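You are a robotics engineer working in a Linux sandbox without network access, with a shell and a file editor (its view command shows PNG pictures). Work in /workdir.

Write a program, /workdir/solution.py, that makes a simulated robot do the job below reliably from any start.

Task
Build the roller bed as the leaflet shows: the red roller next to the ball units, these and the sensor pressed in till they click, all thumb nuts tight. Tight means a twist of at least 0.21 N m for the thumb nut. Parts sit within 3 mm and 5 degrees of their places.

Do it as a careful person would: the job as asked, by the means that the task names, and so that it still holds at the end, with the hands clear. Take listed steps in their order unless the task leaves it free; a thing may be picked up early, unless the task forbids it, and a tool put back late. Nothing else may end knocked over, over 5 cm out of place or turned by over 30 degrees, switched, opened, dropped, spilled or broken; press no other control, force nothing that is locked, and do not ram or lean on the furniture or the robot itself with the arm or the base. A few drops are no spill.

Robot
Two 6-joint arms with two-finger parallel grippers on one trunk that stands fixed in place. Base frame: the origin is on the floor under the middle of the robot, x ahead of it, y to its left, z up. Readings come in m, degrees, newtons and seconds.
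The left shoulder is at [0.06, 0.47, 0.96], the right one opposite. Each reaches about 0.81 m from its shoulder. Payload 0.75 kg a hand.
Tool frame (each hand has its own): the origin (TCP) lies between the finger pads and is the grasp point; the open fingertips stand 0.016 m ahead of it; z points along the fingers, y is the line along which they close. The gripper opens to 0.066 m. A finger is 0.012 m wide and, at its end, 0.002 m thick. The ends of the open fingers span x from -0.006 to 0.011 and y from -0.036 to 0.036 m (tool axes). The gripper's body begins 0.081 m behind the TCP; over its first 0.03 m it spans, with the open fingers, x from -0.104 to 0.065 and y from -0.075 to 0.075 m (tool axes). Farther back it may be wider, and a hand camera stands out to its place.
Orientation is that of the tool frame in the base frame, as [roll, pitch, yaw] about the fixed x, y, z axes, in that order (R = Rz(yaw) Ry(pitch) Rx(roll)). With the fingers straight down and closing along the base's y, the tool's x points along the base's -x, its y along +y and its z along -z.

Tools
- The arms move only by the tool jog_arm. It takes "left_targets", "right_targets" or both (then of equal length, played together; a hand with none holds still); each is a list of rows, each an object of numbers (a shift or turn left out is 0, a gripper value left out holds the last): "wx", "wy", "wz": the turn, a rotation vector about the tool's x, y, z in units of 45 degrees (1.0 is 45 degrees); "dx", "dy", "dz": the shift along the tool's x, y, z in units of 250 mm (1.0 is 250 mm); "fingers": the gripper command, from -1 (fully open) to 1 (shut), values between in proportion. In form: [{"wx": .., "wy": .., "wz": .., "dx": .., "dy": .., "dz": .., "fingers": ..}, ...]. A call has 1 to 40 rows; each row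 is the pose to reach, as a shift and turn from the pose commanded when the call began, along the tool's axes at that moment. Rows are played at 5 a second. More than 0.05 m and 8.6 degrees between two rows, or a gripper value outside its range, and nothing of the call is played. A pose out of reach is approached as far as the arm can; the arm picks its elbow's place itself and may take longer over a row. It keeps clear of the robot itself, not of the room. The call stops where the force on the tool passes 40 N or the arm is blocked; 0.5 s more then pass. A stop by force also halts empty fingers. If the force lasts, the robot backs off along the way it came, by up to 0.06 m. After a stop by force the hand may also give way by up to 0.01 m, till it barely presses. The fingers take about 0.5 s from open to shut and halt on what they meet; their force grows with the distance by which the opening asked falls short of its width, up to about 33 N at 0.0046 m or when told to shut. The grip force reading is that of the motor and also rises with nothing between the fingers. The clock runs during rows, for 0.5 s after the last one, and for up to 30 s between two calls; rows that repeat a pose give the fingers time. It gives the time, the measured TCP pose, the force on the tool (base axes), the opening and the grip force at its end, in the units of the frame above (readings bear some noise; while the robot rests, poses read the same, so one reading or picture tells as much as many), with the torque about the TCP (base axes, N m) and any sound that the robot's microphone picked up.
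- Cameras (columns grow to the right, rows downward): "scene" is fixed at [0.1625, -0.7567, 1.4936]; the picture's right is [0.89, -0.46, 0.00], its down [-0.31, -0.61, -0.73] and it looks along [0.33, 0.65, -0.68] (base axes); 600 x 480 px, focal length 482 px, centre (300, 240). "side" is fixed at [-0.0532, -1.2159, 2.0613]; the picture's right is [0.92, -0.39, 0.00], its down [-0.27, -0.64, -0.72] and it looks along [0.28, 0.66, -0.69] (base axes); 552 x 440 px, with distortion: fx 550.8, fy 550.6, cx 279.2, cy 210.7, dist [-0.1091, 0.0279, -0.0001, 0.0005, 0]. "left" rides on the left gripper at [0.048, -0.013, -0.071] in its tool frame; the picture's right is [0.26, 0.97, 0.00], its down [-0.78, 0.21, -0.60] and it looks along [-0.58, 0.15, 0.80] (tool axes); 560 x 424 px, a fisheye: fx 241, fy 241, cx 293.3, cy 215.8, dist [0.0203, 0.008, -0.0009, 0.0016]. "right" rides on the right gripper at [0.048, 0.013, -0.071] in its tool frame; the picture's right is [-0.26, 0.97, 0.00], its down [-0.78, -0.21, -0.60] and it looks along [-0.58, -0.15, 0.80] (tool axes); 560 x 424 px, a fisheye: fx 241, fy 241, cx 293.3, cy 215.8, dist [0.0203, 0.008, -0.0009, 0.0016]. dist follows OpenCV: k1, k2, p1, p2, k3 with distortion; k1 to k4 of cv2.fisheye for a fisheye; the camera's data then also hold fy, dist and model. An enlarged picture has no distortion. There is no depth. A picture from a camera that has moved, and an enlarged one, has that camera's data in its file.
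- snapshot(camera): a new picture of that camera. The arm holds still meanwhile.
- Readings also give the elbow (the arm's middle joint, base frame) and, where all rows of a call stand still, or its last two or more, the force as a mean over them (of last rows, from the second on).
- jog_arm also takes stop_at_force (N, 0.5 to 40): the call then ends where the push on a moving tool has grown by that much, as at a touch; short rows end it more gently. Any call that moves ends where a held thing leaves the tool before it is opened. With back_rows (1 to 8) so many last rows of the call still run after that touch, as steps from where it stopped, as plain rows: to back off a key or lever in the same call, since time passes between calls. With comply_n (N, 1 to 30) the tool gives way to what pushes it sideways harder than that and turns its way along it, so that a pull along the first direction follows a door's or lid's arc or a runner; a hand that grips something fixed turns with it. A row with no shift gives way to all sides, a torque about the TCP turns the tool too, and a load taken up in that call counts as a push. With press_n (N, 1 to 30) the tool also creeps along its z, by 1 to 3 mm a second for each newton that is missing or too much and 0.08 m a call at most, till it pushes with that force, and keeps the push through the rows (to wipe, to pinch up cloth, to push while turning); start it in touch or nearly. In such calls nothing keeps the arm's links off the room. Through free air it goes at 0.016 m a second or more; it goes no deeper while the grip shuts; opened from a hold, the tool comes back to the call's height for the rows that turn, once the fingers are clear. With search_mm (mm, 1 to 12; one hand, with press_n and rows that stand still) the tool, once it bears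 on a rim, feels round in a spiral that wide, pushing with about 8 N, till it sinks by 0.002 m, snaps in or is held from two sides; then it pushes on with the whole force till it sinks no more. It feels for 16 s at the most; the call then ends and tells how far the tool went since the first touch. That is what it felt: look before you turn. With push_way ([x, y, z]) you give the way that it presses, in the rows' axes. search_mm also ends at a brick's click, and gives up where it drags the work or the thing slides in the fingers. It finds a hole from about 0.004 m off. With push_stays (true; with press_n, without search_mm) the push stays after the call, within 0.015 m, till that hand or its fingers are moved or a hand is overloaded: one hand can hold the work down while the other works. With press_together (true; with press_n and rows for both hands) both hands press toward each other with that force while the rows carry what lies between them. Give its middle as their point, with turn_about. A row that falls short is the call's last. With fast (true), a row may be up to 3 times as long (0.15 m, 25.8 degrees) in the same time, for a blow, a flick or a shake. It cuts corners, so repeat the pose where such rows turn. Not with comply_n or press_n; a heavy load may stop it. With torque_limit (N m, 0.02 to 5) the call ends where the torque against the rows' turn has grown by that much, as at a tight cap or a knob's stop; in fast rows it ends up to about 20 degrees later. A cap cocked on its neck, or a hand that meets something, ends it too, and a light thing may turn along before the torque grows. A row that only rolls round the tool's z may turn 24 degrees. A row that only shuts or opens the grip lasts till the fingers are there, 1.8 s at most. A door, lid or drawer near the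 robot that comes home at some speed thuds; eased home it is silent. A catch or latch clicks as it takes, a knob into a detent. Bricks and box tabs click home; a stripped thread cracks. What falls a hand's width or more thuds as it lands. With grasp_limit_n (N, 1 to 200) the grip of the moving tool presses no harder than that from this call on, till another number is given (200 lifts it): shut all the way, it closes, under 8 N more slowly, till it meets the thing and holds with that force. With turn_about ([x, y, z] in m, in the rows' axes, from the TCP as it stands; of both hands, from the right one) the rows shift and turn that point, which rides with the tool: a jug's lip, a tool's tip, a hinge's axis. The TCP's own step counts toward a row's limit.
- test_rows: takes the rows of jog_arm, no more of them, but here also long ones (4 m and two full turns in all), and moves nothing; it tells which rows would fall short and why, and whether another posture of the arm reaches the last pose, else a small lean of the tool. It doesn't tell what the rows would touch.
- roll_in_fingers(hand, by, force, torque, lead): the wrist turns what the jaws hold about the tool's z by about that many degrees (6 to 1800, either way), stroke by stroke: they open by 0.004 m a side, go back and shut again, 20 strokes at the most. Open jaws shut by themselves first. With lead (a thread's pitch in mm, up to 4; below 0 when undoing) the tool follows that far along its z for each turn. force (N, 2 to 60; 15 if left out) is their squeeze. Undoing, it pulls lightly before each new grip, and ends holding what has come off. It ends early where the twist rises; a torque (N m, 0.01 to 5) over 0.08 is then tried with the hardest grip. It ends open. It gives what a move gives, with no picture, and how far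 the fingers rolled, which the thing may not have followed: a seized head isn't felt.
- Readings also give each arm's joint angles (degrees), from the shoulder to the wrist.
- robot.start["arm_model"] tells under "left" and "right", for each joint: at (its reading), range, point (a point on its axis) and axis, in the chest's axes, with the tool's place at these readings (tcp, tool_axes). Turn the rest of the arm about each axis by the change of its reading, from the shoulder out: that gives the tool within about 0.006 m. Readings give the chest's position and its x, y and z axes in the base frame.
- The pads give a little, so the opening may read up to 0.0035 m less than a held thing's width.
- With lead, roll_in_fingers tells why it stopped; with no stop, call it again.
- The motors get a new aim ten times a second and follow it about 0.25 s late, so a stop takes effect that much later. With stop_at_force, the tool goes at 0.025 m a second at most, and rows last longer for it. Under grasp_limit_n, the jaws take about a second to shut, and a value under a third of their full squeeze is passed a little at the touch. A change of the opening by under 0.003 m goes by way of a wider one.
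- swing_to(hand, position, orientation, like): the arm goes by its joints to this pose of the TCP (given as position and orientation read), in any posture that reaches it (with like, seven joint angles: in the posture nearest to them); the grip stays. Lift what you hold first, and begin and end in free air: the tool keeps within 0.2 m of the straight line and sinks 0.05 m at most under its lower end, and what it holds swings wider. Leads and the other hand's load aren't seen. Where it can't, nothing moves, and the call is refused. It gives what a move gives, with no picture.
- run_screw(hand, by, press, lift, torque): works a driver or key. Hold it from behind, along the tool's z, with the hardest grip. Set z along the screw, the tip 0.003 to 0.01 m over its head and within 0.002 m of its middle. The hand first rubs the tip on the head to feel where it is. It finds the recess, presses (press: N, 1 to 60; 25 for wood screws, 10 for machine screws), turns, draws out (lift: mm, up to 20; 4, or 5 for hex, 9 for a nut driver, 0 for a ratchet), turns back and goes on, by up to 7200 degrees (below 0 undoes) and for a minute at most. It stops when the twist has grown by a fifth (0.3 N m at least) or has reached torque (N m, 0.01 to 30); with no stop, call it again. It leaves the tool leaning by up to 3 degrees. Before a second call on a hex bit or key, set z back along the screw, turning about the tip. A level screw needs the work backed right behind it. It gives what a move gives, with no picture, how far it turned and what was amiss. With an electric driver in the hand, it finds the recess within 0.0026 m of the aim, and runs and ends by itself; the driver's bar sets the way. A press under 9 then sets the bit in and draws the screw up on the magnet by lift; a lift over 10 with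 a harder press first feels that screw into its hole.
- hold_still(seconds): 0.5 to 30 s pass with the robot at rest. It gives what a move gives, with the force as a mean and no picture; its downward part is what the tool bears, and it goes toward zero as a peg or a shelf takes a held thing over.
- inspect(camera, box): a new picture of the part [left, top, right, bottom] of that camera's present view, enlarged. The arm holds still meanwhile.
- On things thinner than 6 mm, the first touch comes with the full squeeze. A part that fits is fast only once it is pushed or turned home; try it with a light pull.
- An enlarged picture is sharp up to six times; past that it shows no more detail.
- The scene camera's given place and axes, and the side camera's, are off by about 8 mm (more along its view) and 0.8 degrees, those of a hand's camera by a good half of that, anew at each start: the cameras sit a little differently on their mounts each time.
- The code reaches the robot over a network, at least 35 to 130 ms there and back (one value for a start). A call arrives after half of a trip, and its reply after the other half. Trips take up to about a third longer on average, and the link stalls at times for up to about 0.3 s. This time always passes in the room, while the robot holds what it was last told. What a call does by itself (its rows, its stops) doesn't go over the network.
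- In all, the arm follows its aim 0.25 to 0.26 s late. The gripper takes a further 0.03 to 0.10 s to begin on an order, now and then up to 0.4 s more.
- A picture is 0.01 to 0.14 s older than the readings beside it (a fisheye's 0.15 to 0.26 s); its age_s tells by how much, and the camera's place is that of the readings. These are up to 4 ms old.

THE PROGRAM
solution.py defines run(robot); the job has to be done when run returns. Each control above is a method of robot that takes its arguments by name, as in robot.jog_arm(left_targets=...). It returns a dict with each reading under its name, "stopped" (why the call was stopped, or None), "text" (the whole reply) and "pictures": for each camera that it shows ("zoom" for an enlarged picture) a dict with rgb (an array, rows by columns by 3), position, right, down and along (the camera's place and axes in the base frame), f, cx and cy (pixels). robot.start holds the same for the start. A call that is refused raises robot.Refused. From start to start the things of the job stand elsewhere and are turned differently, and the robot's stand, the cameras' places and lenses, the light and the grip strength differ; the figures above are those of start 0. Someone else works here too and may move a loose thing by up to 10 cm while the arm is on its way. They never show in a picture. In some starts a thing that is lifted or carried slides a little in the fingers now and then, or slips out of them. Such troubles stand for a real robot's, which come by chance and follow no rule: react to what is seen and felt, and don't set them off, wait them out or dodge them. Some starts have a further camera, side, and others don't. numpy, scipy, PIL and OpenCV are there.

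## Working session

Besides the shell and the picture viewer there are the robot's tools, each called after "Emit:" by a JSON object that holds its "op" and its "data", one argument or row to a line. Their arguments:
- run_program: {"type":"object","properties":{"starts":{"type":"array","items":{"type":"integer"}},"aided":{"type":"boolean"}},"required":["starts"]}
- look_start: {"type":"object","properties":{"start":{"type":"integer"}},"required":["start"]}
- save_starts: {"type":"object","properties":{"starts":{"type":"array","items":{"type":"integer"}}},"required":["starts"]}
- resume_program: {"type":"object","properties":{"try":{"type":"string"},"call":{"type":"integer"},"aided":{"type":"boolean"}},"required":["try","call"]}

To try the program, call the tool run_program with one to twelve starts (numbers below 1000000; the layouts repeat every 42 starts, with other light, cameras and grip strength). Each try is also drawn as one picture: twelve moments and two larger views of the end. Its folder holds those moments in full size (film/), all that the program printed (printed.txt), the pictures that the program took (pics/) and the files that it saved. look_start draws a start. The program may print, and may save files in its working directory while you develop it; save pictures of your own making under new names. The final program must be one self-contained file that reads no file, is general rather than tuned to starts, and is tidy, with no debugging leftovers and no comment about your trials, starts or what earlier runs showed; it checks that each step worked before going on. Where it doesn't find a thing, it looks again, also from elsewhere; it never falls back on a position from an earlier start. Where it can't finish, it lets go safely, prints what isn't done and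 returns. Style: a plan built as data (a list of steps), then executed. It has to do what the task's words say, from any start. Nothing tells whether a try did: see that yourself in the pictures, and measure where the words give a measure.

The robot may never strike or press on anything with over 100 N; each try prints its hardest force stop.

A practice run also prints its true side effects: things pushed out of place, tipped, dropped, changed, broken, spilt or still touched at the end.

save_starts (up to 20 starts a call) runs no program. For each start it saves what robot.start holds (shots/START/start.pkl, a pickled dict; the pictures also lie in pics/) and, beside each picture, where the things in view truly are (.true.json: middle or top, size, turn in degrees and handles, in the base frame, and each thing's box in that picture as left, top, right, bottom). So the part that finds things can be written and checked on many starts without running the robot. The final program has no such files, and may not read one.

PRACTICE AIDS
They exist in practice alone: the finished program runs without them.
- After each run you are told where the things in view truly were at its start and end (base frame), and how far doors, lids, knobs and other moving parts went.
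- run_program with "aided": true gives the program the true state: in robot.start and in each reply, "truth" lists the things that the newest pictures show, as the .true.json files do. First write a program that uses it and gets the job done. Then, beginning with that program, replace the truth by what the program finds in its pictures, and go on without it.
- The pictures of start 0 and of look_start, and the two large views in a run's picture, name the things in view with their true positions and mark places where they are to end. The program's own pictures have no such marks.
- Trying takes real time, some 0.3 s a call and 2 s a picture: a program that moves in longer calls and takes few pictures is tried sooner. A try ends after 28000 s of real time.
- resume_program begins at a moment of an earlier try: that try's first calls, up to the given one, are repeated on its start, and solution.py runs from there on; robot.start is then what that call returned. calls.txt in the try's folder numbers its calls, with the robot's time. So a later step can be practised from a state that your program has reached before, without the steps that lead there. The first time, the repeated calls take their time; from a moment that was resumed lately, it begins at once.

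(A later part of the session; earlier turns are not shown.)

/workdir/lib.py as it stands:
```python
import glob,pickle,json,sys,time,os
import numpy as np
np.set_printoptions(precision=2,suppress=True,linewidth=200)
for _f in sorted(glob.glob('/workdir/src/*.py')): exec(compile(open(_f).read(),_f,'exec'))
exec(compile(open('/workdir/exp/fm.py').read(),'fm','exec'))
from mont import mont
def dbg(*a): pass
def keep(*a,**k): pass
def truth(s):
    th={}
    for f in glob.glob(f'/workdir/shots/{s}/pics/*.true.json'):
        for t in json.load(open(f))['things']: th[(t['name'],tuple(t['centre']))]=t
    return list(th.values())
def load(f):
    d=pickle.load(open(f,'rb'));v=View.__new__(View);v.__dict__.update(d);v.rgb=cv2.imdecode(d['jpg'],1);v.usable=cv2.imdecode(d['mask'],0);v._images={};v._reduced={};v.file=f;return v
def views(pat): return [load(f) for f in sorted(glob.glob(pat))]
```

```bash
cd /workdir && wc -l src/*.py dev.py mock.py lib.py && cat build.sh && cat mock.py && cat dev.py && cat exp/x0.py
```

```text
   104 src/a_base.py
   329 src/b_vision.py
   296 src/c_arm.py
   189 src/d_shapes.py
    90 src/e_calib.py
   195 src/f_cell.py
   308 src/g_sight.py
   178 src/h_plan.py
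   433 src/i_skills.py
    64 src/j_main.py
    27 dev.py
    57 mock.py
    16 lib.py
  2286 total
#!/bin/sh
cd /workdir; cat src/*.py dev.py "$@" > solution.py; python3 -m py_compile solution.py
"""kinematic stand-in for the robot, to catch plain coding errors before a real try"""
import pickle,sys,os,numpy as np,json,glob
from scipy.spatial.transform import Rotation
def make(ns,s):
    class R:
        class Refused(Exception): pass
        def __init__(r):
            r.start=pickle.load(open(f'/workdir/shots/{s%42}/start.pkl','rb'));r.t=0;r.n=0;r.pics=0
            th={}
            for f in glob.glob(f'/workdir/shots/{s%42}/pics/*.true.json'):
                for t in json.load(open(f))['things']: th[(t['name'],tuple(t['centre']))]=t
            r.start['truth']=list(th.values());r.a={h:ns['Arm'](r,h) for h in('left','right')}
        def reply(r):
            d=dict(stopped=None,text='',time=r.t);r.n+=1
            for h,a in r.a.items():
                q=a.solve(a.command)
                if q is None: print('MOCK: command out of reach',h);q=a.read
                else: q=q+ns['SAG']*a.weight_torques(q)
                a.read=q;T=a.forward(q)
                d.update({h+'_position':T[:3,3].tolist(),h+'_orientation':Rotation.from_matrix(T[:3,:3]).as_euler('xyz',degrees=True).tolist(),h+'_joint angles':np.insert(np.degrees(q)*a.signs,2,0).tolist(),h+'_opening':a.opening,h+'_wrist_force':[0,0,0],h+'_torque':[0,0,0],h+'_grasp_force':0})
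            return d
        def jog_arm(r,**k):
            for h,a in r.a.items():
                rows=k.get(h+'_targets')
                if not rows: continue
                M=np.array([[0]*6]+[[w[x] for x in('dx','dy','dz','wx','wy','wz')] for w in rows])*np.repeat([.25,np.pi/4],3);D=np.diff(M,axis=0);f=3 if k.get('fast') else 1
                assert len(rows)<=40 and np.linalg.norm(D[:,:3],axis=1).max()<=.05*f and np.linalg.norm(D[:,3:],axis=1).max()<=np.radians(8.6*f)
                a.command=a.command@ns['nudged'](np.eye(4),M[-1]);n=len(rows)
                for w in rows:
                    if 'fingers' in w: a.opening=max(ns['WIDTH'][0],(1-w['fingers'])/2*.066)
            r.t+=.6+.2*n;return r.reply()
        def swing_to(r,hand,position,orientation,like=None):
            r.a[hand].command=ns['pose'](position,Rotation.from_euler('xyz',orientation,degrees=True).as_matrix());r.t+=2;return r.reply()
        def hold_still(r,seconds): r.t+=seconds;return r.reply()
        def roll_in_fingers(r,**k): return r.reply()
        def snapshot(r,camera): r.pics+=1;return dict(stopped=None,text='',pictures={camera:r.start['pictures'][camera]})
        def inspect(r,camera,box): r.pics+=1;return dict(stopped=None,text='',pictures={'zoom':r.start['pictures'][camera]})
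    return R()
def space(s,file='/workdir/solution.py'):
    d=f'/workdir/tmp/mock_start{s}';os.makedirs(d,exist_ok=True);os.chdir(d)
    ns={'__name__':'sol'};exec(compile(open(file).read(),file,'exec'),ns)
    W=pickle.load(open('/workdir/exp/worlds/%d.pkl'%(s%42),'rb'));F=W['frame'];F=ns['pose']((*F[:2,3],.74),ns['rot_z'](ns['heading'](F[:,0])))
    ns['fit_edges']=lambda views,shape,guess,*a,**k: ns['Fit'](F if shape is ns['FRAME'].shape else guess,np.eye(6)*1e6,0.8,600)
    ns['keep']=lambda *a,**k:None;ns['search_edges']=lambda v,sh,poses,*a,**k:list(poses);ns['MOCK_FRAME']=F
    ns['WIDTH']=[0.02];ns['likeness']=lambda *a:1.0;ns['shown']=lambda *a:1.0;L=ns['Lookout'];Fi=ns['Fitter'];ns['Spy'].__getattr__
    def match(view,kind,poses,*a):
        f=ns['Fit'](poses[0],np.eye(6)*1e6,0.8,600);f.edges=f.colours=.8;return f
    ns['match']=match
    def survey(c,near=None):
        if len(c.things)<4: c.things=[t for t in c.things if t.kind is ns['BACKDROP']]+[ns['Thing'](ns[k],T) for k,T in W['things']]
    L.survey=survey;L.find_leaflet=lambda c:None;old=Fi.close_look
    def close_look(c,arm,thing,*a): ns['WIDTH'][0]=thing.kind.width;return old(c,arm,thing,*a)
    Fi.close_look=close_look
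    return ns
if __name__=='__main__':
    for s in map(int,sys.argv[1:]):
        ns=space(s);r=make(ns,s);ns['run'](r);print(s,'ok time %.0f calls %d pics %d'%(r.t,r.n,r.pics))
import pickle,time,os
np.set_printoptions(precision=2,suppress=True,linewidth=200)
_LOG=open('log.txt','w');_NOW=[0,0]
def dbg(*a):
    print('[%d %.0f %.0f]'%(_NOW[0],_NOW[1],time.process_time()),*a,file=_LOG,flush=True)
class Spy:
    def __init__(s,robot):
        s._r=robot;s.start=dict(robot.start);s.Refused=robot.Refused;s.truth=list(robot.start.get('truth') or [])
        s.start['pictures']=dict(s.start.get('pictures') or {})
        for h in HANDS:
            if h not in s.start['pictures']: s.start['pictures'].update(s.snapshot(camera=h)['pictures'])
    def __getattr__(s,name):
        f=getattr(s._r,name)
        def call(**k):
            _NOW[0]+=1;r=f(**k);_NOW[1]=r.get('time',_NOW[1])
            if r.get('truth'): s.truth=r['truth']
            if r.get('stopped'): dbg('STOPPED',name,r['stopped'])
            for l in r['text'].split('\n'):
                if 'sound' in l or 'heard' in l: dbg('SOUND',l)
            return r
        return call
_VIEWS=[0]
def keep(view,tag,**extra):
    os.makedirs('v',exist_ok=True);_VIEWS[0]+=1
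    d={k:v for k,v in view.__dict__.items() if not k.startswith('_') and k not in('rgb','usable')}
    d.update(extra,jpg=cv2.imencode('.jpg',view.rgb,[cv2.IMWRITE_JPEG_QUALITY,97,cv2.IMWRITE_JPEG_SAMPLING_FACTOR,cv2.IMWRITE_JPEG_SAMPLING_FACTOR_444])[1],mask=cv2.imencode('.png',view.usable)[1],call=_NOW[0])
    pickle.dump(d,open('v/%03d_%s.pkl'%(_VIEWS[0],tag),'wb'))
KINDS={'steel roller':STEEL_ROLLER,'brake roller':RED_ROLLER,'guide rail':RAIL,'ball unit':BALL_UNIT,'pallet sensor':SENSOR,'thumb nut':NUT,'roller rest':REST,'nut board':BOARD}
NAMES={id(globals()[k]):k for k in 'FRAME BOARD REST LEAFLET SENSOR BALL_UNIT NUT RED_ROLLER STEEL_ROLLER RAIL'.split()}
def from_truth(ts):
    out=[]
    for t in ts:
        k=KINDS.get(t['name'])
        if k is None: continue
        R=rot_z(t['yaw']*DEG)
        if 'roller' in t['name'] and k is not REST: R=R@rot_x(np.pi/2)
        out.append(Thing(k,pose(np.array(t['centre'])-R@k.middle,R)))
    return out
def tw(A,B): return twist_between(A,B)*np.repeat([1000,1/DEG],3)
START=int(os.getcwd().split('start')[-1]) if 'start' in os.getcwd() else -1
def true_of(f,thing):
    for a,(t,h) in f.held.items(): t.pose=a.tool@h
    c=[t for t in f.robot.truth if KINDS.get(t['name']) is thing.kind and norm(t['centre']-thing.middle)<0.03]
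    return ['%s y%.0f t%s'%(np.round(apply(inv(f.frame),t['centre'])*1000),t['yaw'],t.get('tilt')) for t in c]
```

```bash
cd /workdir && cat src/i_skills.py
```

```text
# ---------------------------------------------------------------- handling

RING = [(0, 0)] + [(r * np.cos(a), r * np.sin(a)) for r in (1.0, 2.0) for a in np.arange(7) * 2.69 + r]


def pushing(newtons):
    return np.array([0, 0, -newtons, 0, 0, 0.0])


def working_point(arm, thing):
    """The point of a thing, in its own axes, that this arm has to bring to its place."""
    return np.array([-arm.side * STUD_X * MM * (thing.kind is RAIL), 0, 0])


def long_axis(kind, T):
    return T[:3, 0 if kind is RAIL else 2]


def jaws_level(in_hand):
    """The tool's pose in the axes of a round thing, spun so that the jaws close along the thing's y."""
    grip = inv(in_hand)
    return pose(turn=rot_z(np.pi / 2 - heading(grip[:, 1]))) @ grip


class Handler(Planner):
    """Picks things up, carries them, threads them in and lets them go."""

    def holds(self, arm):
        kind = self.held[arm][0].kind
        return -4.5 * MM < arm.opening - kind.width < (6.5 if kind is RAIL else 2.5) * MM

    def hold(self, arm, thing, T):
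        self.held[arm] = thing, inv(arm.tool) @ T
        arm.tip, arm.load = apply(self.held[arm][1], working_point(arm, thing)), thing.kind.weight

    def unhand(self, arm):
        if arm in self.held:
            thing, in_hand = self.held.pop(arm)
            thing.pose = arm.tool @ in_hand
        arm.tip, arm.load = PAD, 0.0

    def close_look(self, arm, thing, reach, spread=None):
        """Fits a thing in an enlarged picture of what is near the hand."""
        at = apply(thing.pose, 0.9 * working_point(arm, thing) + thing.kind.middle)
        view = arm.look(at, reach + (0.04 if thing.kind is RAIL else thing.kind.radius + 0.006))
        fit = self.refit(thing, view, reach, spread)
        dbg("close", arm.hand, thing.kind.name, "%.2f n %d" % (fit.score, fit.count), tw(thing.pose, fit.pose))
        keep(view, "close", items=[(NAMES[id(thing.kind)], fit.pose), ("FRAME", self.frame)])
        return fit

    def look_in_hand(self, arm):
        """Notes how the thing now sits in the fingers."""
        thing, in_hand = self.held[arm]
        if not self.holds(arm):
            raise Trouble(f"the {thing.kind.name} has left the fingers")
        pads, jaws = apply(arm.tool, PAD), arm.tool[:3, 1]
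        spread = spread_of(2, 2, 5, 12) * ((1, 1, 1, 0.6, 0.1, 0.25) if thing.kind is RAIL else 1)
        believed = thing.pose = arm.tool @ in_hand
        fit = self.close_look(arm, thing, 3 * MM, spread)
        if fit.score < 0.55:
            turns = range(-60, 61, 10) if thing.kind in SMALL else range(-15, 16, 5)
            poses = [shifted(turned_about(believed, pads, rot(jaws * a * DEG)), z * MM * UP)
                     for a in turns for z in (-10, -5, 0, 5)]
            view = arm.look(pads, min(thing.kind.radius, 0.07) + 0.02)
            fit = max(fit, match(view, thing.kind, poses, 0.012, spread, (), 6), key=lambda fit: fit.score)
            dbg("wider", "%.2f" % fit.score, tw(believed, fit.pose))
            keep(view, "wider", items=[(NAMES[id(thing.kind)], fit.pose)])
        if fit.score < 0.3:
            raise Trouble(f"the {thing.kind.name} is not to be made out in the fingers")
        self.hold(arm, thing, fit.pose)

    def grasp(self, thing, grips):
        """Shuts the fingers on a thing. grips: for each arm, the tool's pose and the opening."""
        kind, goals, seen = thing.kind, {}, {}
        for arm, (T, opening) in grips.items():
            self.travel(arm, backed(T, 0.035), opening, alone=len(grips) == 1)
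        self.astray = thing
        for arm, (T, _) in grips.items():
            fit = self.close_look(arm, thing, 0.012)
            seen[arm] = squared(kind, fit.pose)
            core = apply(inv(thing.pose) @ T, PAD) * (1 if kind is RAIL else UP)
            shift = apply(seen[arm], core) - apply(thing.pose, core)
            if fit.score < 0.35 or norm(shift) > 0.012:
                raise Trouble(f"the {kind.name} is not under the hand")
            turn = rot_between(long_axis(kind, thing.pose), long_axis(kind, seen[arm]))
            goals[arm] = shifted(turned_about(T, apply(T, PAD), turn), shift)
        for height, across, upward in ((0.018, 1.2 * MM, 4 * MM), (0, 0.9 * MM, 1.0 * MM)):
            stage = {arm: backed(T, height) for arm, T in goals.items()}
            glide(stage, 0.03)
            settle(stage, across, upward, 4)
        dbg("at grip", *[arm.miss(T) / MM for arm, T in goals.items()])
        if any(norm(arm.miss(T)) > 5 * MM for arm, T in goals.items()):
            raise Trouble(f"the fingers do not get round the {kind.name}")
        set_fingers(grips, 0.0, 4)
        for arm, T in seen.items():
            jaws = arm.tool[:3, 1]
            self.hold(arm, thing, T if kind is RAIL else shifted(T, jaws * (jaws @ (arm.tool - T)[:3, 3])))
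        dbg("shut", [arm.opening / MM for arm in grips])
        if not all(self.holds(arm) for arm in grips):
            raise Trouble(f"the fingers have missed the {kind.name}")

    def pick(self, thing, grips):
        self.grasp(thing, grips)
        self.lift(grips, 0.012, 0.02)
        self.lift(grips, 0.028)
        for arm in grips:
            self.look_in_hand(arm)

    def lift(self, arms, height, speed=0.06):
        glide({arm: within_reach(arm, shifted(arm.tool, height * UP)) for arm in arms}, speed, rest=1)

    def let_go(self, openings):
        for arm in openings:
            self.unhand(arm)
        move({arm: [(arm.aim(arm.q), None)] + [(arm.aim(arm.q), opening)] * 4 for arm, opening in openings.items()})
        glide({arm: within_reach(arm, backed(arm.tool, 0.035)) for arm in openings}, 0.03, rest=1)

    def aimed(self, arm, T, goal):
        """The tool pose near T that gives the held thing the goal's place and axis."""
        thing, in_hand = self.held[arm]
        axis = (T @ in_hand)[:3, 2]
        turn = rotvec(rot_between(axis, goal[:3, 2] * np.sign(axis @ goal[:3, 2])))
        T = nudged(T, np.r_[0, 0, 0, goal[:3, 0] * (turn @ goal[:3, 0]) if thing.kind is RAIL else turn])
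        return shifted(T, apply(goal, working_point(arm, thing)) - apply(T, arm.tip))

    def thread_in(self, thing, tools, seat):
        """Lowers a held thing onto its seat. Where it catches, it is lifted, seen anew and tried a little aside."""
        def above(height, aside=0, arms=tools):
            return {arm: shifted(self.aimed(arm, tools[arm], self.frame @ seat.pose), height * UP + aside)
                    for arm in arms}

        def caught():
            return [arm for arm, T in above(passed).items() if arm.miss(T)[2] < 0]

        for ledge in seat.ledges:
            passed, stuck = 5.5 * MM if thing.kind in ROLLERS else ledge - 3.2 * MM, list(tools)
            for x, y in RING:
                aside = self.frame[:3, :3] @ (x, y, 0) * MM * (1 if ledge == seat.ledges[0] else 0.6)
                if ledge == seat.ledges[0]:
                    glide(above(ledge + 4 * MM, 0, stuck), 0.04)
                    for arm in stuck:
                        self.sight_frame(arm)
                        self.look_in_hand(arm)
                hover = above(ledge + 2.5 * MM, aside, stuck)
                glide(hover, 0.02)
                settle(hover, 0.45 * MM, 1.5 * MM, 8 if ledge == seat.ledges[0] else 2)
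                dbg("hover", *[arm.miss(T) / MM for arm, T in hover.items()], true_of(self, thing))
                for push in (0, 3):
                    glide(above(max(passed - 5 * MM, 0), aside), 0.012, push=pushing(push))
                    dbg("lowered" if not push else "pushed", *[arm.miss(T) / MM for arm, T in above(0).items()], *[arm.force for arm in tools])
                    stuck = caught()
                    if not stuck:
                        break
                if not stuck:
                    break
            else:
                raise Trouble(f"the {thing.kind.name} does not go in")
        glide(above(-0.5 * MM), 0.025, push=pushing(1))
        dbg("down", *[arm.miss(T) / MM for arm, T in above(0).items()], *[arm.force for arm in tools])

    def press(self, arm, T, forces):
        """Pushes harder and harder toward a pose till a click is heard."""
        for force in forces:
            if not arm.heard_click:
                play({arm: arm.along([arm.joints_for(T)], push=pushing(force), rest=3)[:-1]})
                dbg("press", force, arm.miss(T) / MM, arm.force)

    def place(self, arm, seat):
        """Takes the held round thing to a seat and leaves it there."""
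        thing, in_hand = self.held[arm]
        goal = shifted(self.frame @ seat.pose, 1.5 * MM * UP)
        cost, T, opening = self.best_of(arm, spun(thing.kind, goal, jaws_level(in_hand), True), thing)
        if cost == np.inf:
            raise Trouble(f"the {thing.kind.name} sits badly in the fingers")
        self.travel(arm, within_reach(arm, shifted(T, (max(seat.ledges, default=0) + 0.02) * UP)))
        arm.heard_click = False
        if seat.ledges:
            self.thread_in(thing, {arm: T}, seat)
        else:
            self.look_in_hand(arm)
            glide({arm: self.aimed(arm, T, shifted(goal, -4.5 * MM * UP))}, 0.02)
            dbg("set down", arm.miss(self.aimed(arm, T, self.frame @ seat.pose)) / MM, arm.force)
        if seat.ledges and thing.kind in PEGS:
            self.press(arm, self.aimed(arm, T, self.frame @ seat.pose), (6, 11, 16, 21))
            if arm.heard_click:
                self.build_in(thing, seat)
        self.let_go({arm: opening})

    def build_in(self, thing, seat):
        thing.pose, thing.built_in, seat.holder = self.frame @ seat.pose, True, thing

    def bring(self, thing, goals, spare_seats=()):
        """Takes a round thing to one of these seats, setting it down and gripping it anew where it has to."""
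        for legs in range(6):
            arm, T, opening, seat = self.next_leg(thing, goals, spare_seats, legs)
            self.pick(thing, {arm: (T, opening)})
            self.place(arm, seat)
            if seat in goals:
                return arm
            self.study(thing)
        raise Trouble(f"the {thing.kind.name} cannot be turned the right way")

    def put_down(self):
        """Lays down what is held, just as it is held: on a free part of the bench, or else right below."""
        arms = list(self.held)
        arm, (thing, in_hand) = arms[0], self.held[arms[0]]
        if thing.kind is not RAIL:
            with contextlib.suppress(Trouble):
                self.lift(arms, 0.02)
                self.travel(arm, self.over_free_spot(arm))
        goals = {}
        for arm in arms:
            skin = apply(arm.tool @ self.held[arm][1], thing.kind.skin)
            near = skin[np.linalg.norm(skin - arm.tool[:3, 3], axis=1) < 0.09]
            points = np.vstack([near, apply(arm.tool, hand_points(round(arm.opening / MM))[0])])
            drop = next(d for d in np.arange(0, 1, MM) if self.gaps(points - d * UP).min() < MM)
            goals[arm] = within_reach(arm, shifted(arm.tool, -drop * UP))
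        glide(goals, 0.03)

    def free_hands(self):
        """After a mishap: lays down what is still held, opens the fingers and draws the hands up."""
        for arm in list(self.held):
            if not self.holds(arm):
                self.unhand(arm)
        if self.held:
            with contextlib.suppress(Trouble):
                self.put_down()
        low = [arm for arm in self.arms if arm in self.held or arm.tool[2, 3] < BENCH + 0.12]
        if low:
            self.let_go({arm: min(arm.opening + 0.009, FULL_OPENING) for arm in low})


# ---------------------------------------------------------------- building

THREAD_PITCH = 1.0 * MM
SNUG_TORQUE, FIRM_TORQUE, TIGHT_TORQUE = 0.15, 0.33, 0.25     # N m; the last is enough where the grip slips sooner
SHORT_STROKE = 22.5


class Fitter(Handler):
    """The skills that the leaflet's steps call for."""

    def sits(self, thing, seat, slack=3 * MM):
        """Looks, from more sides if need be, whether a thing is on its seat."""
        kind = thing.kind
        for aside in (0, 45, -45):
            middle = apply(self.frame @ seat.pose, kind.middle)
            arm = self.arm_at_hand(middle)
            self.face(arm, middle, 0.17 + 1.1 * kind.radius, aside, 35, 0, 20)
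            self.sight_frame(arm)
            view, goal = arm.look(middle, kind.radius + 0.02), self.frame @ seat.pose
            spread = spread_of(2, 2, 2, 20 if kind is NUT else 2)
            fit = match(view, kind, [goal, thing.pose], 1.5 * MM, spread, self.screens(thing))
            askew = np.arccos(min(1, abs(long_axis(kind, fit.pose) @ long_axis(kind, goal))))
            dbg("seated?", kind.name, "%.2f" % fit.score, (inv(self.frame) @ fit.pose - seat.pose)[:3, 3] / MM, "%.1f" % (askew / DEG))
            keep(view, "seated", items=[(NAMES[id(kind)], fit.pose)])
            if fit.score > 0.4 and norm((fit.pose - goal)[:3, 3]) < slack and askew < min(5 * DEG, 4 * MM / kind.radius):
                return True
        return False

    def confirm(self, thing, seat):
        if not self.sits(thing, seat):
            raise Trouble(f"the {thing.kind.name} does not sit right")
        self.build_in(thing, seat)

    def begun(self, kind, seat):
        """The small part that stands on a seat without being fast yet, if there is one."""
        goal = self.frame @ seat.pose
        return next((t for t in self.loose(kind) if norm((t.pose - goal)[:2, 3]) < 6 * MM and t.pose[2, 2] > 0.97), None)

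    def on_bed(self, thing):
        own = apply(inv(self.frame) @ thing.pose, thing.kind.skin) / MM
        return bool(thing.kind.width) and np.any((np.abs(own[:, 0]) < 160) & (np.abs(own[:, 1]) < 78))

    def choose(self, kind, seat):
        """Picks the part for a seat, takes whatever else lies loose on the frame off it, and studies the part."""
        if not self.loose(kind):
            self.survey()
        if not self.loose(kind):
            raise Trouble(f"no {kind.name} is to be found")
        goal = (self.frame @ seat.pose)[:3, 3]
        thing = min(self.loose(kind), key=lambda t: t.tries - 3 * self.on_bed(t)
                    + (t.middle[0] if kind is RAIL else norm(t.middle - goal)))
        thing.tries += 1
        for other in self.loose():
            if other is not thing and other.kind is not RAIL and self.on_bed(other):
                self.study(other)
                if self.on_bed(other):
                    self.bring(other, self.stations(other))
        self.study(thing)
        return thing

    def fit_peg(self, kind, seat):
        peg = self.begun(kind, seat)
        if peg is None or peg.tries % 3 == 2:
            peg = self.choose(kind, seat)
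            self.bring(peg, [seat])
        if not peg.built_in:
            peg.tries += 1
            self.press_from_above(peg, seat)

    def press_from_above(self, peg, seat):
        """Presses a peg home with the fingertips on its top."""
        self.astray, opening = peg, 6 * MM
        if not self.sits(peg, seat, 6 * MM):
            raise Trouble(f"the {peg.kind.name} is not in its hole")
        top, arm = apply(self.frame @ seat.pose, peg.kind.high * UP), self.right
        turns = [leaning(azimuth * DEG, lean * DEG) for azimuth in range(0, 360, 10) for lean in range(0, 31, 5)]
        poses = np.array([pinch(top - turn[:, 2] * 2.5 * MM, turn) for turn in turns])
        T = poses[np.argmin(self.effort(arm, poses) + [9 * (self.hand_room(P, opening) < -3 * MM) for P in poses])]
        self.travel(arm, shifted(T, 0.04 * UP), opening)
        glide({arm: shifted(T, 8 * MM * UP)}, 0.03)
        settle({arm: shifted(T, 8 * MM * UP)})
        arm.heard_click = False
        glide({arm: T}, 0.012)
        self.press(arm, T, (6, 12, 18, 24))
        if arm.heard_click:
            self.build_in(peg, seat)
        self.let_go({arm: opening})
        if not peg.built_in:
            raise Trouble(f"the {peg.kind.name} does not click")

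    def fit_roller(self, kind, seat):
        roller = self.choose(kind, seat)
        self.bring(roller, [seat], [slot(x) for x in SLOTS if x * MM < seat.pose[0, 3] - MM])
        self.confirm(roller, seat)

    def fit_rail(self, kind, seat):
        rail = self.choose(kind, seat)
        if rail.pose[:3, 0] @ self.frame[:3, 0] < 0:
            rail.pose = rail.pose @ pose(turn=rot_z(np.pi))
        start, goal = rail.pose, self.frame @ seat.pose
        grips = {arm: self.rail_grip(arm, rail, [start, goal]) for arm in self.arms}
        if any(cost == np.inf for cost, _, _ in grips.values()):
            return self.slide_clear(rail)
        self.pick(rail, {arm: (start @ grip, opening) for arm, (_, grip, opening) in grips.items()})
        over = shifted(goal, (seat.ledges[0] + 0.014) * UP)
        for T in (pose(np.r_[start[:2, 3], over[2, 3]], rot_z(heading(start[:, 0]))), over):
            glide({arm: T @ grip for arm, (_, grip, _) in grips.items()}, 0.07)
        self.thread_in(rail, {arm: goal @ grip for arm, (_, grip, _) in grips.items()}, seat)
        self.let_go({arm: opening + 4 * MM for arm, (_, _, opening) in grips.items()})
        self.confirm(rail, seat)

    def slide_clear(self, rail):
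        """Slides a rail with one hand to where two can grip it."""
        along, across = (inv(self.frame) @ rail.pose)[:2, 3]
        goals = [self.frame @ pose((x, np.sign(across) * y, 0)) for y in (0.15, 0.135, 0.2) for x in (0, along)]
        for goal in goals:
            way = twist_between(rail.pose, goal)
            swept = np.vstack([apply(nudged(rail.pose, way * k), RAIL.skin) for k in (0.4, 0.7, 1)])
            if np.abs(way * (1, 1, 0, 0, 0, 0.16)).sum() < 0.02 or self.gaps(swept + 5 * MM * UP, [rail]).min() < 2 * MM:
                continue
            (cost, grip, opening), arm = min(((self.rail_grip(arm, rail, [rail.pose, goal]), arm) for arm in self.arms),
                                             key=lambda item: item[0][0])
            if cost < np.inf:
                self.grasp(rail, {arm: (rail.pose @ grip, opening)})
                glide({arm: goal @ grip}, 0.03)
                return self.let_go({arm: opening})
        raise Trouble("there is no room to grip the rail")

    def fit_nut(self, kind, seat):
        nut = self.begun(kind, seat)
        if nut is None:
            nut = self.choose(kind, seat)
            self.bring(nut, [Seat(seat.pose[:3, 3] / MM + THREAD * UP, None, [STUD_TOP - NUT_SEAT - THREAD])])
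        self.tighten(nut, seat)
        self.confirm(nut, seat)

    def tighten(self, nut, seat):
        """Runs a nut down its stud in long strokes, then turns it in short slow ones till the torque is there."""
        def tool(spin, sunk=0.0):
            return pose(nut.pose[:3, 3] - sunk * UP, rot_z(spin * DEG)) @ grip

        def spin_now():
            middle = (first + last) / 2
            return middle + wrap(heading((arm.tool @ inv(grip))[:, 0]) / DEG - middle, 360)

        def arc(end, pace, pitch=0.0):
            spins = np.linspace(spin_now(), end, 2 + int(abs(end - spin_now()) / pace))
            return [arm.joints_for(tool(spin, (spins[0] - spin) / 360 * pitch)) for spin in spins[1:]]

        def look():
            fit = self.close_look(arm, nut, 3 * MM, spread_of(2, 3, 2, 20))
            if fit.score < 0.4 or norm((fit.pose - self.frame @ seat.pose)[:2, 3]) > 5 * MM:
                self.astray = nut
                raise Trouble("the nut is not on its stud")
            nut.pose = pose(fit.pose[:3, 3], rot_z(heading(fit.pose[:, 0])))
            return heading(fit.pose[:, 0]) / DEG

        self.astray, opening = None, NUT.width + 12 * MM
        arm, grip, last, first = self.strokes(nut, self.frame @ seat.pose)
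        nut.pose = pose(np.r_[(self.frame @ seat.pose)[:2, 3], nut.pose[2, 3]])
        self.travel(arm, backed(tool(last), 0.03), opening)
        look()
        glide({arm: tool(last)}, 0.03)
        phase, turned, slow, stops, slips = look(), 0.0, 0, 0, 0
        for _ in range(200):
            start = last + SHORT_STROKE if slow else first
            move({arm: arm.along(arc(start, 15), opening, rest=2)}, fast=True)
            settle({arm: tool(start)}, 1.0 * MM, 1.5 * MM, 4 if slow else 2)
            set_fingers([arm], 0.0)
            high = (nut.pose - self.frame @ seat.pose)[2, 3] > 4.5 * MM
            path = arm.along(arc(last, 2.5 if slow else 8, THREAD_PITCH), 0.0, pushing(3 * high), rest=2)
            limit = SNUG_TORQUE if not slow else TIGHT_TORQUE if slips > 1 else FIRM_TORQUE
            stopped = "torque" in (play({arm: path[:-1]}, torque_limit=limit) or "")
            turn = start - spin_now()
            dbg("stroke %.0f of %.0f" % (turn, start - last), limit, stopped, arm.miss(tool(spin_now())) / MM, arm.force, arm.torque, "%.1f" % (arm.opening / MM), arm.reply[arm.hand + "_grasp_force"])
            set_fingers([arm], opening)
            arm.anchor()
            before, phase = phase, look()
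            slipped = abs(wrap(before - turn - phase, 360 / LOBES)) > 10
            dbg("nut", "%.1f" % wrap(before - turn - phase, 45), (inv(self.frame) @ nut.pose - seat.pose)[:3, 3] / MM, true_of(self, nut))
            stops = stops + 1 if slow and stopped else stops * slipped
            slips += bool(slow and slipped and not stopped)
            slow, turned = 4 if stopped or slipped else max(slow - 1, 0), turned + turn
            if stops == 2:
                return self.let_go({arm: opening})
            if turned > 360 * (THREAD + 5) or slips > 8:
                break
        raise Trouble("the nut does not come tight")

    def recover(self, seats):
        """After a mishap: frees the hands, seeks what went astray and makes sure of the rollers."""
        self.free_hands()
        thing, self.astray = self.astray, None
        if thing in self.loose():
            self.seek(thing)
        if thing and thing.kind not in SMALL and not any(t.kind is RAIL and t.built_in for t in self.things):
            for seat in seats:
                if seat.holder and seat.holder.kind in ROLLERS and not self.sits(seat.holder, seat):
                    seat.holder.built_in, seat.holder = False, None
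```

```bash
cd /workdir && cat src/a_base.py src/c_arm.py
```

```text
"""Builds the roller bed: sensor, ball units, rollers, guide rails, thumb nuts."""
import contextlib
import copy
import functools

import cv2
import numpy as np
from scipy.spatial.transform import Rotation

MM = 0.001
DEG = np.pi / 180
UP = np.array([0.0, 0.0, 1.0])
HANDS = ("left", "right")
BENCH = 0.74


# ---------------------------------------------------------------- geometry

def unit(v):
    return v / (np.linalg.norm(v, axis=-1, keepdims=True) + 1e-12)


def norm(v):
    return float(np.linalg.norm(v))


def level(v):
    return unit(np.array([v[0], v[1], 0.0]))


def heading(v):
    return float(np.arctan2(v[1], v[0]))


def wrap(angle, period=2 * np.pi):
    return (angle + period / 2) % period - period / 2


def rot_x(a):
    c, s = np.cos(a), np.sin(a)
    return np.array([[1.0, 0, 0], [0, c, -s], [0, s, c]])


def rot_y(a):
    c, s = np.cos(a), np.sin(a)
    return np.array([[c, 0, s], [0, 1.0, 0], [-s, 0, c]])


def rot_z(a):
    c, s = np.cos(a), np.sin(a)
    return np.array([[c, -s, 0], [s, c, 0], [0, 0, 1.0]])


def rot(vector):
    return cv2.Rodrigues(np.asarray(vector, float))[0]


def rotvec(matrix):
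    return Rotation.from_matrix(matrix[:3, :3]).as_rotvec()


def rot_between(a, b):
    axis = np.cross(a, b)
    return rot(unit(axis) * np.arctan2(norm(axis), a @ b))


def pose(position=(0, 0, 0), turn=None):
    T = np.eye(4)
    T[:3, 3] = position
    if turn is not None:
        T[:3, :3] = turn
    return T


def inv(T):
    return pose(-T[:3, :3].T @ T[:3, 3], T[:3, :3].T)


def apply(T, points):
    return np.asarray(points, float) @ T[:3, :3].T + T[:3, 3]


def shifted(T, by):
    return pose(T[:3, 3] + by, T[:3, :3])


def nudged(T, twist):
    """T shifted by twist[:3] and turned about its own origin by twist[3:]."""
    return pose(T[:3, 3] + twist[:3], rot(twist[3:]) @ T[:3, :3])


def twist_between(A, B):
    return np.r_[B[:3, 3] - A[:3, 3], rotvec(B[:3, :3] @ A[:3, :3].T)]


def turned_about(T, point, turn):
    return pose(point + turn @ (T[:3, 3] - point), turn @ T[:3, :3])


def axes_from(z, y):
    x = unit(np.cross(y, z))
    return np.column_stack([x, np.cross(unit(z), x), unit(z)])


# ---------------------------------------------------------------- arms

UPPER_ARM = np.array([0.05955, 0.0, 0.3])
FOREARM = 0.3
WRIST_TO_TCP = 0.1997
JOINT_LOW = np.array([-100, -100, 18, -170, 10, -173]) * DEG
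JOINT_HIGH = np.array([170, 68.5, 170, 170, 123, 173]) * DEG
PLAY = np.array([0.14, 0.3, 0.42, 0.18, 0.25, 0.18]) * DEG   # how far friction keeps a joint behind its command
LOADED_PLAY = np.array([0.0, 0.07, 0.0, 0.0, 0.0, 0.0]) * DEG
SAG = np.array([0.0, 0.15, 0.14, 0.0, 0.0, 0.0]) * DEG       # droop for each N m of the arm's own weight
STIFFNESS = np.array([78.0, 255, 227, 50, 120, 10.4])        # N m per radian
FULL_OPENING = 0.066
ROW_TIME = 0.2
DOWN = rot_y(np.pi)
PAD = np.array([3.8, 0.0, 12.5]) * MM                        # where the fingertips pinch, in the tool frame


class Trouble(Exception):
    """A step did not work out."""


class Arm:
    """One arm. Its joint angles q are true ones: the readings plus the offsets found by calibration."""

    def __init__(self, robot, hand):
        self.robot, self.hand = robot, hand
        start = robot.start
        self.side = 1 if hand == "left" else -1
        self.signs = np.array([-self.side, 1, 1, -self.side, 1, -self.side])
        self.shoulder = np.round(np.add(start["chest position"], start["arm_model"][hand]["point"][1]), 3)
        self.offsets = np.zeros(6)
        self.drift = np.zeros(3)
        self.load, self.tip = 0.0, PAD
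        self.heard_click = False
        self.take(start)
        self.lens = View(start["pictures"][hand])
        self.mount = self.given_mount = inv(self.forward(self.read)) @ self.lens.pose
        self.command, self.anchored = self.forward(self.read), False

    def chain(self, q):
        """The tool's pose, and a point on and the direction of each joint's axis."""
        waist = rot_z(q[0])
        fore = waist @ rot_y(q[1] + q[2])
        wrist = fore @ rot_z(q[3]) @ rot_y(q[4])
        elbow = self.shoulder + waist @ rot_y(q[1]) @ UPPER_ARM
        centre = elbow + fore[:, 2] * FOREARM
        tool = pose(centre + wrist[:, 2] * WRIST_TO_TCP, wrist @ rot_z(q[5]))
        points = np.array([self.shoulder, self.shoulder, elbow, centre, centre, centre])
        return tool, points, np.array([UP, waist[:, 1], waist[:, 1], fore[:, 2], wrist[:, 1], wrist[:, 2]])

    def forward(self, q):
        return self.chain(q)[0]

    def jacobian(self, q, point=None):
        tool, points, axes = self.chain(q)
        return np.vstack([np.cross(axes, (tool[:3, 3] if point is None else point) - points).T, axes.T])

    def weight_torques(self, q):
        tool, points, axes = self.chain(q)
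        torques = np.zeros(6)
        for mass, centre, n in ((0.8, 0.3 * points[1] + 0.7 * points[2], 2),
                                (0.75, 0.4 * points[2] + 0.6 * points[3], 3),
                                (0.75, apply(tool, (-0.012, 0, -0.11)), 6)):
            lever = centre - points[:n]
            torques[:n] += 9.81 * mass * (lever[:, 0] * axes[:n, 1] - lever[:, 1] * axes[:n, 0])
        return torques

    def solve_all(self, poses):
        """The joint angles for each of many tool poses; not-a-number where one is out of reach."""
        x, y, z = (poses[:, :3, 3] - poses[:, :3, 2] * WRIST_TO_TCP - self.shoulder).T
        upper, crook = norm(UPPER_ARM), np.arctan2(UPPER_ARM[0], UPPER_ARM[2])
        cosine = np.clip((x * x + y * y + z * z - upper ** 2 - FOREARM ** 2) / (2 * upper * FOREARM), -1, 1)
        waist, bend = np.arctan2(y, x), np.arccos(cosine)
        lean = np.arctan2(np.hypot(x, y), z) - np.arctan2(FOREARM * np.sin(bend), upper + FOREARM * cosine)
        c, s, cf, sf = np.cos(waist), np.sin(waist), np.cos(lean + bend), np.sin(lean + bend)
        M = np.array([[c * cf, s * cf, -sf], [-s, c, 0 * c], [c * sf, s * sf, cf]]).transpose(2, 0, 1) @ poses[:, :3, :3]
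        q = np.column_stack([waist, lean - crook, bend + crook, np.arctan2(M[:, 1, 2], M[:, 0, 2]),
                             np.arccos(np.clip(M[:, 2, 2], -1, 1)), np.arctan2(M[:, 2, 1], -M[:, 2, 0])])
        q[np.any((q - self.offsets < JOINT_LOW) | (q - self.offsets > JOINT_HIGH), axis=1)] = np.nan
        return q

    def solve(self, T):
        q = self.solve_all(T[None])[0]
        return None if np.isnan(q[0]) else q

    def strain(self, poses):
        """How awkward each pose is for the arm; infinite where too little leeway is left."""
        q = self.solve_all(poses) / DEG
        with np.errstate(invalid="ignore"):
            excess = np.column_stack([(50 - q[:, 2]) / 20, (q[:, 2] - 140) / 20, (45 - q[:, 4]) / 25,
                                      (q[:, 4] - 100) / 16, (np.abs(q[:, 3]) - 100) / 55, (np.abs(q[:, 5]) - 125) / 40])
            cost = (np.maximum(excess, 0) ** 2).sum(1) + np.abs(q[:, 3]) / 250 + np.abs(q[:, 5]) / 400
            return np.where(excess.max(1) < 1, cost, np.inf)

    def take(self, reply):
        """Notes a reply's readings; the pose read sharpens the rounded joint angles."""
        def reading(name):
            return reply[f"{self.hand}_{name}"]
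        rough = np.delete(reading("joint angles"), 2) * self.signs * DEG
        seen = pose(reading("position"), Rotation.from_euler("xyz", reading("orientation"), degrees=True).as_matrix())
        weights = np.repeat([6.0, 1.0], 3)
        A = np.vstack([self.jacobian(rough) * weights[:, None], np.eye(6)])
        gap = twist_between(self.forward(rough), seen) * weights
        self.read = rough + np.linalg.lstsq(A, np.r_[gap, np.zeros(6)], rcond=None)[0]
        self.opening = reading("opening")
        self.force = np.array(reply.get(f"{self.hand}_mean force", reading("wrist_force")), float)
        self.torque = np.array(reading("torque"), float)
        self.reply = reply
        self.heard_click |= "snap" in reply["text"]

    @property
    def q(self):
        return self.read + self.offsets

    @property
    def tool(self):
        return self.forward(self.q)

    def aim(self, q, push=None):
        """The command under which the joints rest at q free of friction, pushing with a wrench at the TCP."""
        wrench = np.r_[0, 0, self.load, 0, 0, 0] + (0 if push is None else push)
        return q - self.offsets - SAG * self.weight_torques(q) + self.jacobian(q).T @ wrench / STIFFNESS

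    def joints_for(self, T):
        q = self.solve(T)
        if q is None:
            raise Trouble(f"a pose is out of the {self.hand} arm's reach")
        return q

    def along(self, path, opening=None, push=None, rest=1):
        """Commands that lead the joints along a path, ahead of their friction, and leave them relaxed."""
        commands, last, lead = [], self.q, np.zeros(6)
        for q in path:
            lead = np.clip(lead + (q - last) / (0.06 * DEG), -1, 1)
            commands.append((self.aim(q, push) + lead * (PLAY + LOADED_PLAY * abs(self.weight_torques(q))), opening))
            last = q
        return commands + [commands[-1]] * rest + [(self.aim(last, push), opening)] * (rest > 0)

    def line(self, T, steps, begin=None):
        """Joint angles along the straight way to a pose."""
        begin = self.tool if begin is None else begin
        way = twist_between(begin, T)
        return [self.joints_for(nudged(begin, way * k / steps)) for k in range(1, steps + 1)]

    def steps_to(self, T, speed):
        way = twist_between(self.tool, T)
        return int(max(norm(way[:3]) / (speed * ROW_TIME), norm(way[3:]) / (7 * DEG))) + 1

    def miss(self, T):
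        """How far the tip, the point of the hand or its load that matters, is from where this pose puts it."""
        return apply(T, self.tip) - apply(self.tool, self.tip)

    def anchor(self):
        """Makes the commanded pose known again after a stop. The hand has to be in free air."""
        if not self.anchored:
            self.swing(self.aim(self.q))

    def swing(self, joints):
        T = self.forward(joints)
        self.take(self.robot.swing_to(
            hand=self.hand, position=T[:3, 3].tolist(), like=np.insert(joints * self.signs / DEG, 2, 0).tolist(),
            orientation=Rotation.from_matrix(T[:3, :3]).as_euler("xyz", degrees=True).tolist()))
        self.anchored, self.drift = not self.reply["stopped"], np.zeros(3)
        self.command = T if self.anchored else self.forward(self.read)

    def look(self, at=None, radius=0.05):
        """A picture of the hand camera; with at, an enlarged one of that radius round that point."""
        camera = self.tool @ self.mount
        if at is None:
            picture = self.robot.snapshot(camera=self.hand)["pictures"][self.hand]
        else:
            self.lens.pose = camera
            half = np.clip(self.lens.focal[0] * np.arctan2(radius, norm(at - camera[:3, 3])), 45, 150)
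            size = np.array(self.lens.usable.shape[::-1])
            middle = np.clip(self.lens.project(at), half, size - half)
            box = [int(v) for v in np.r_[middle - half, middle + half]]
            picture = self.robot.inspect(camera=self.hand, box=box)["pictures"]["zoom"]
        view = View(picture)
        view.pose, view.read = camera, self.read
        for piece in finger_pieces(self.opening, 1.0):
            view.paint(view.usable, apply(self.tool, piece), 0)
        return view


def play(commands, **options):
    """Plays lists of (joint command, opening), one for each arm, as rows. Returns why it was stopped."""
    arms = list(commands)
    most = (25.5 if options.get("fast") else 8.55) * DEG
    rows, last = [], [arm.command for arm in arms]
    for stage in zip(*commands.values()):
        goals = [shifted(arm.forward(joints), arm.drift) for arm, (joints, _) in zip(arms, stage)]
        ways = [twist_between(a, b) for a, b in zip(last, goals)]
        n = int(max(max(norm(way[:3]) / 0.048, norm(way[3:]) / (0.96 * most)) for way in ways)) + 1
        rows += [[(nudged(a, way * k / n), opening) for a, way, (_, opening) in zip(last, ways, stage)]
                 for k in range(1, n + 1)]
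        last = goals
    while rows:
        moves = np.array([[twist_between(np.eye(4), inv(arm.command) @ goal) for arm, (goal, _) in zip(arms, row)]
                          for row in rows[:40]])
        jumps = np.linalg.norm(np.diff(moves[:, :, 3:], axis=0), axis=2).max(1, initial=0) > most
        count = 1 + int(np.argmax(np.r_[jumps, True]))
        targets = {f"{arm.hand}_targets": [as_row(moves[k, i], rows[k][i][1]) for k in range(count)]
                   for i, arm in enumerate(arms)}
        reply = arms[0].robot.jog_arm(**targets, **options)
        for arm, (goal, _) in zip(arms, rows[count - 1]):
            arm.take(reply)
            arm.command = goal
            if reply["stopped"]:
                arm.command, arm.drift, arm.anchored = arm.forward(arm.read), np.zeros(3), False
        if reply["stopped"]:
            return reply["stopped"]
        rows = rows[count:]
    return None


def as_row(move, opening):
    row = dict(zip(("dx", "dy", "dz", "wx", "wy", "wz"), np.r_[move[:3] / 0.25, move[3:] / (45 * DEG)].tolist()))
    if opening is not None:
        row["fingers"] = float(np.clip(1 - 2 * opening / FULL_OPENING, -1, 1))
    return row


def move(commands, **options):
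    stopped = play(commands, **options)
    if stopped:
        raise Trouble(stopped)


def glide(goals, speed=0.05, opening=None, push=None, rest=2):
    """Moves each tool straight to its goal."""
    steps = max(arm.steps_to(T, speed) for arm, T in goals.items())
    move({arm: arm.along(arm.line(T, steps), opening, push, rest) for arm, T in goals.items()})


def set_fingers(arms, opening, rows=3, **options):
    move({arm: [(arm.aim(arm.q), opening)] * rows for arm in arms}, **options)


def settle(goals, across=0.6 * MM, upward=1.5 * MM, tries=6):
    """Corrects arms in free air till each tip is read that near its goal."""
    for _ in range(tries):
        commands = {}
        for arm, T in goals.items():
            miss = arm.miss(T)
            if norm(miss[:2]) > across or abs(miss[2]) > upward:
                arm.drift = np.clip(arm.drift + 0.3 * miss, -4 * MM, 4 * MM)
                commands[arm] = arm.along([arm.joints_for(T)], rest=2)
        if not commands:
            break
        move(commands)


def hull_points(corners, n=6):
    """Points on all lines between the corners of a convex body, in metres."""
    corners = np.array(corners, float) * MM
    i, j = np.triu_indices(len(corners), 1)
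    return (corners[i] + (corners[j] - corners[i]) * np.linspace(0, 1, n)[:, None, None]).reshape(-1, 3)


# A finger's sections from the tip back, in mm of the tool frame: z, x from and to, y beyond half the opening.
FINGER = [(16, -1.1, 8.7, 0.1, 1.9), (-5, -8.7, 13, 2.2, 10.8), (-25, -16, 17, 4.2, 19.7),
          (-42, -22.3, 21, 6, 24), (-50, -26, 28, 6.5, 25), (-60, -26, 28, 6.5, 25), (-81, -22, 18, 7, 26)]


def finger_pieces(opening, grow=0.0):
    return [hull_points([(x, side * (opening / MM / 2 + y), z + grow) for z, x0, x1, y0, y1 in pair
                         for x in (x0 - grow, x1 + grow) for y in (y0 - grow, y1 + grow)], 4)
            for side in (-1, 1) for pair in zip(FINGER, FINGER[1:])]


def finger_outline(opening):
    shape = Shape(2)
    for side in (-1, 1):
        inner = [(x0, side * (opening / MM / 2 + y0), z) for z, x0, _, y0, _ in FINGER[:4]]
        outer = [(x1, side * (opening / MM / 2 + y1), z) for z, _, x1, _, y1 in FINGER[:3]]
        shape.lines((outer[0][0], *inner[0][1:]), *inner)
        shape.lines(*outer)
    return shape


@functools.lru_cache(maxsize=None)
def hand_points(opening_mm):
    """Points on the hand in the tool frame, and the berth that each is given."""
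    table = np.array(FINGER[::-1])
    fingers = []
    for z in np.r_[16:-14:-3, -14:-82:-8]:
        x0, x1, y0, y1 = (np.interp(z, table[:, 0], table[:, k]) for k in range(1, 5))
        fingers += [(x, side * (opening_mm / 2 + y), z) for x in np.linspace(x0, x1, 3 if z > 5 else 5)
                    for y in (y0, y1) for side in (-1, 1)]
    body = np.vstack([box_points((-30, 25), (-75, 75), (-110, -81), 20), box_points((40, 65), (-27, 27), (-92, -66)),
                      box_points((-115, 20), (-22, 22), (-150, -100), 25),
                      box_points((-35, 35), (-35, 35), (-235, -150), 40)])
    fingers = np.array(fingers) * MM
    return np.vstack([fingers, body]), np.r_[0.03 * (0.016 - fingers[:, 2]), np.full(len(body), 3 * MM)]
```

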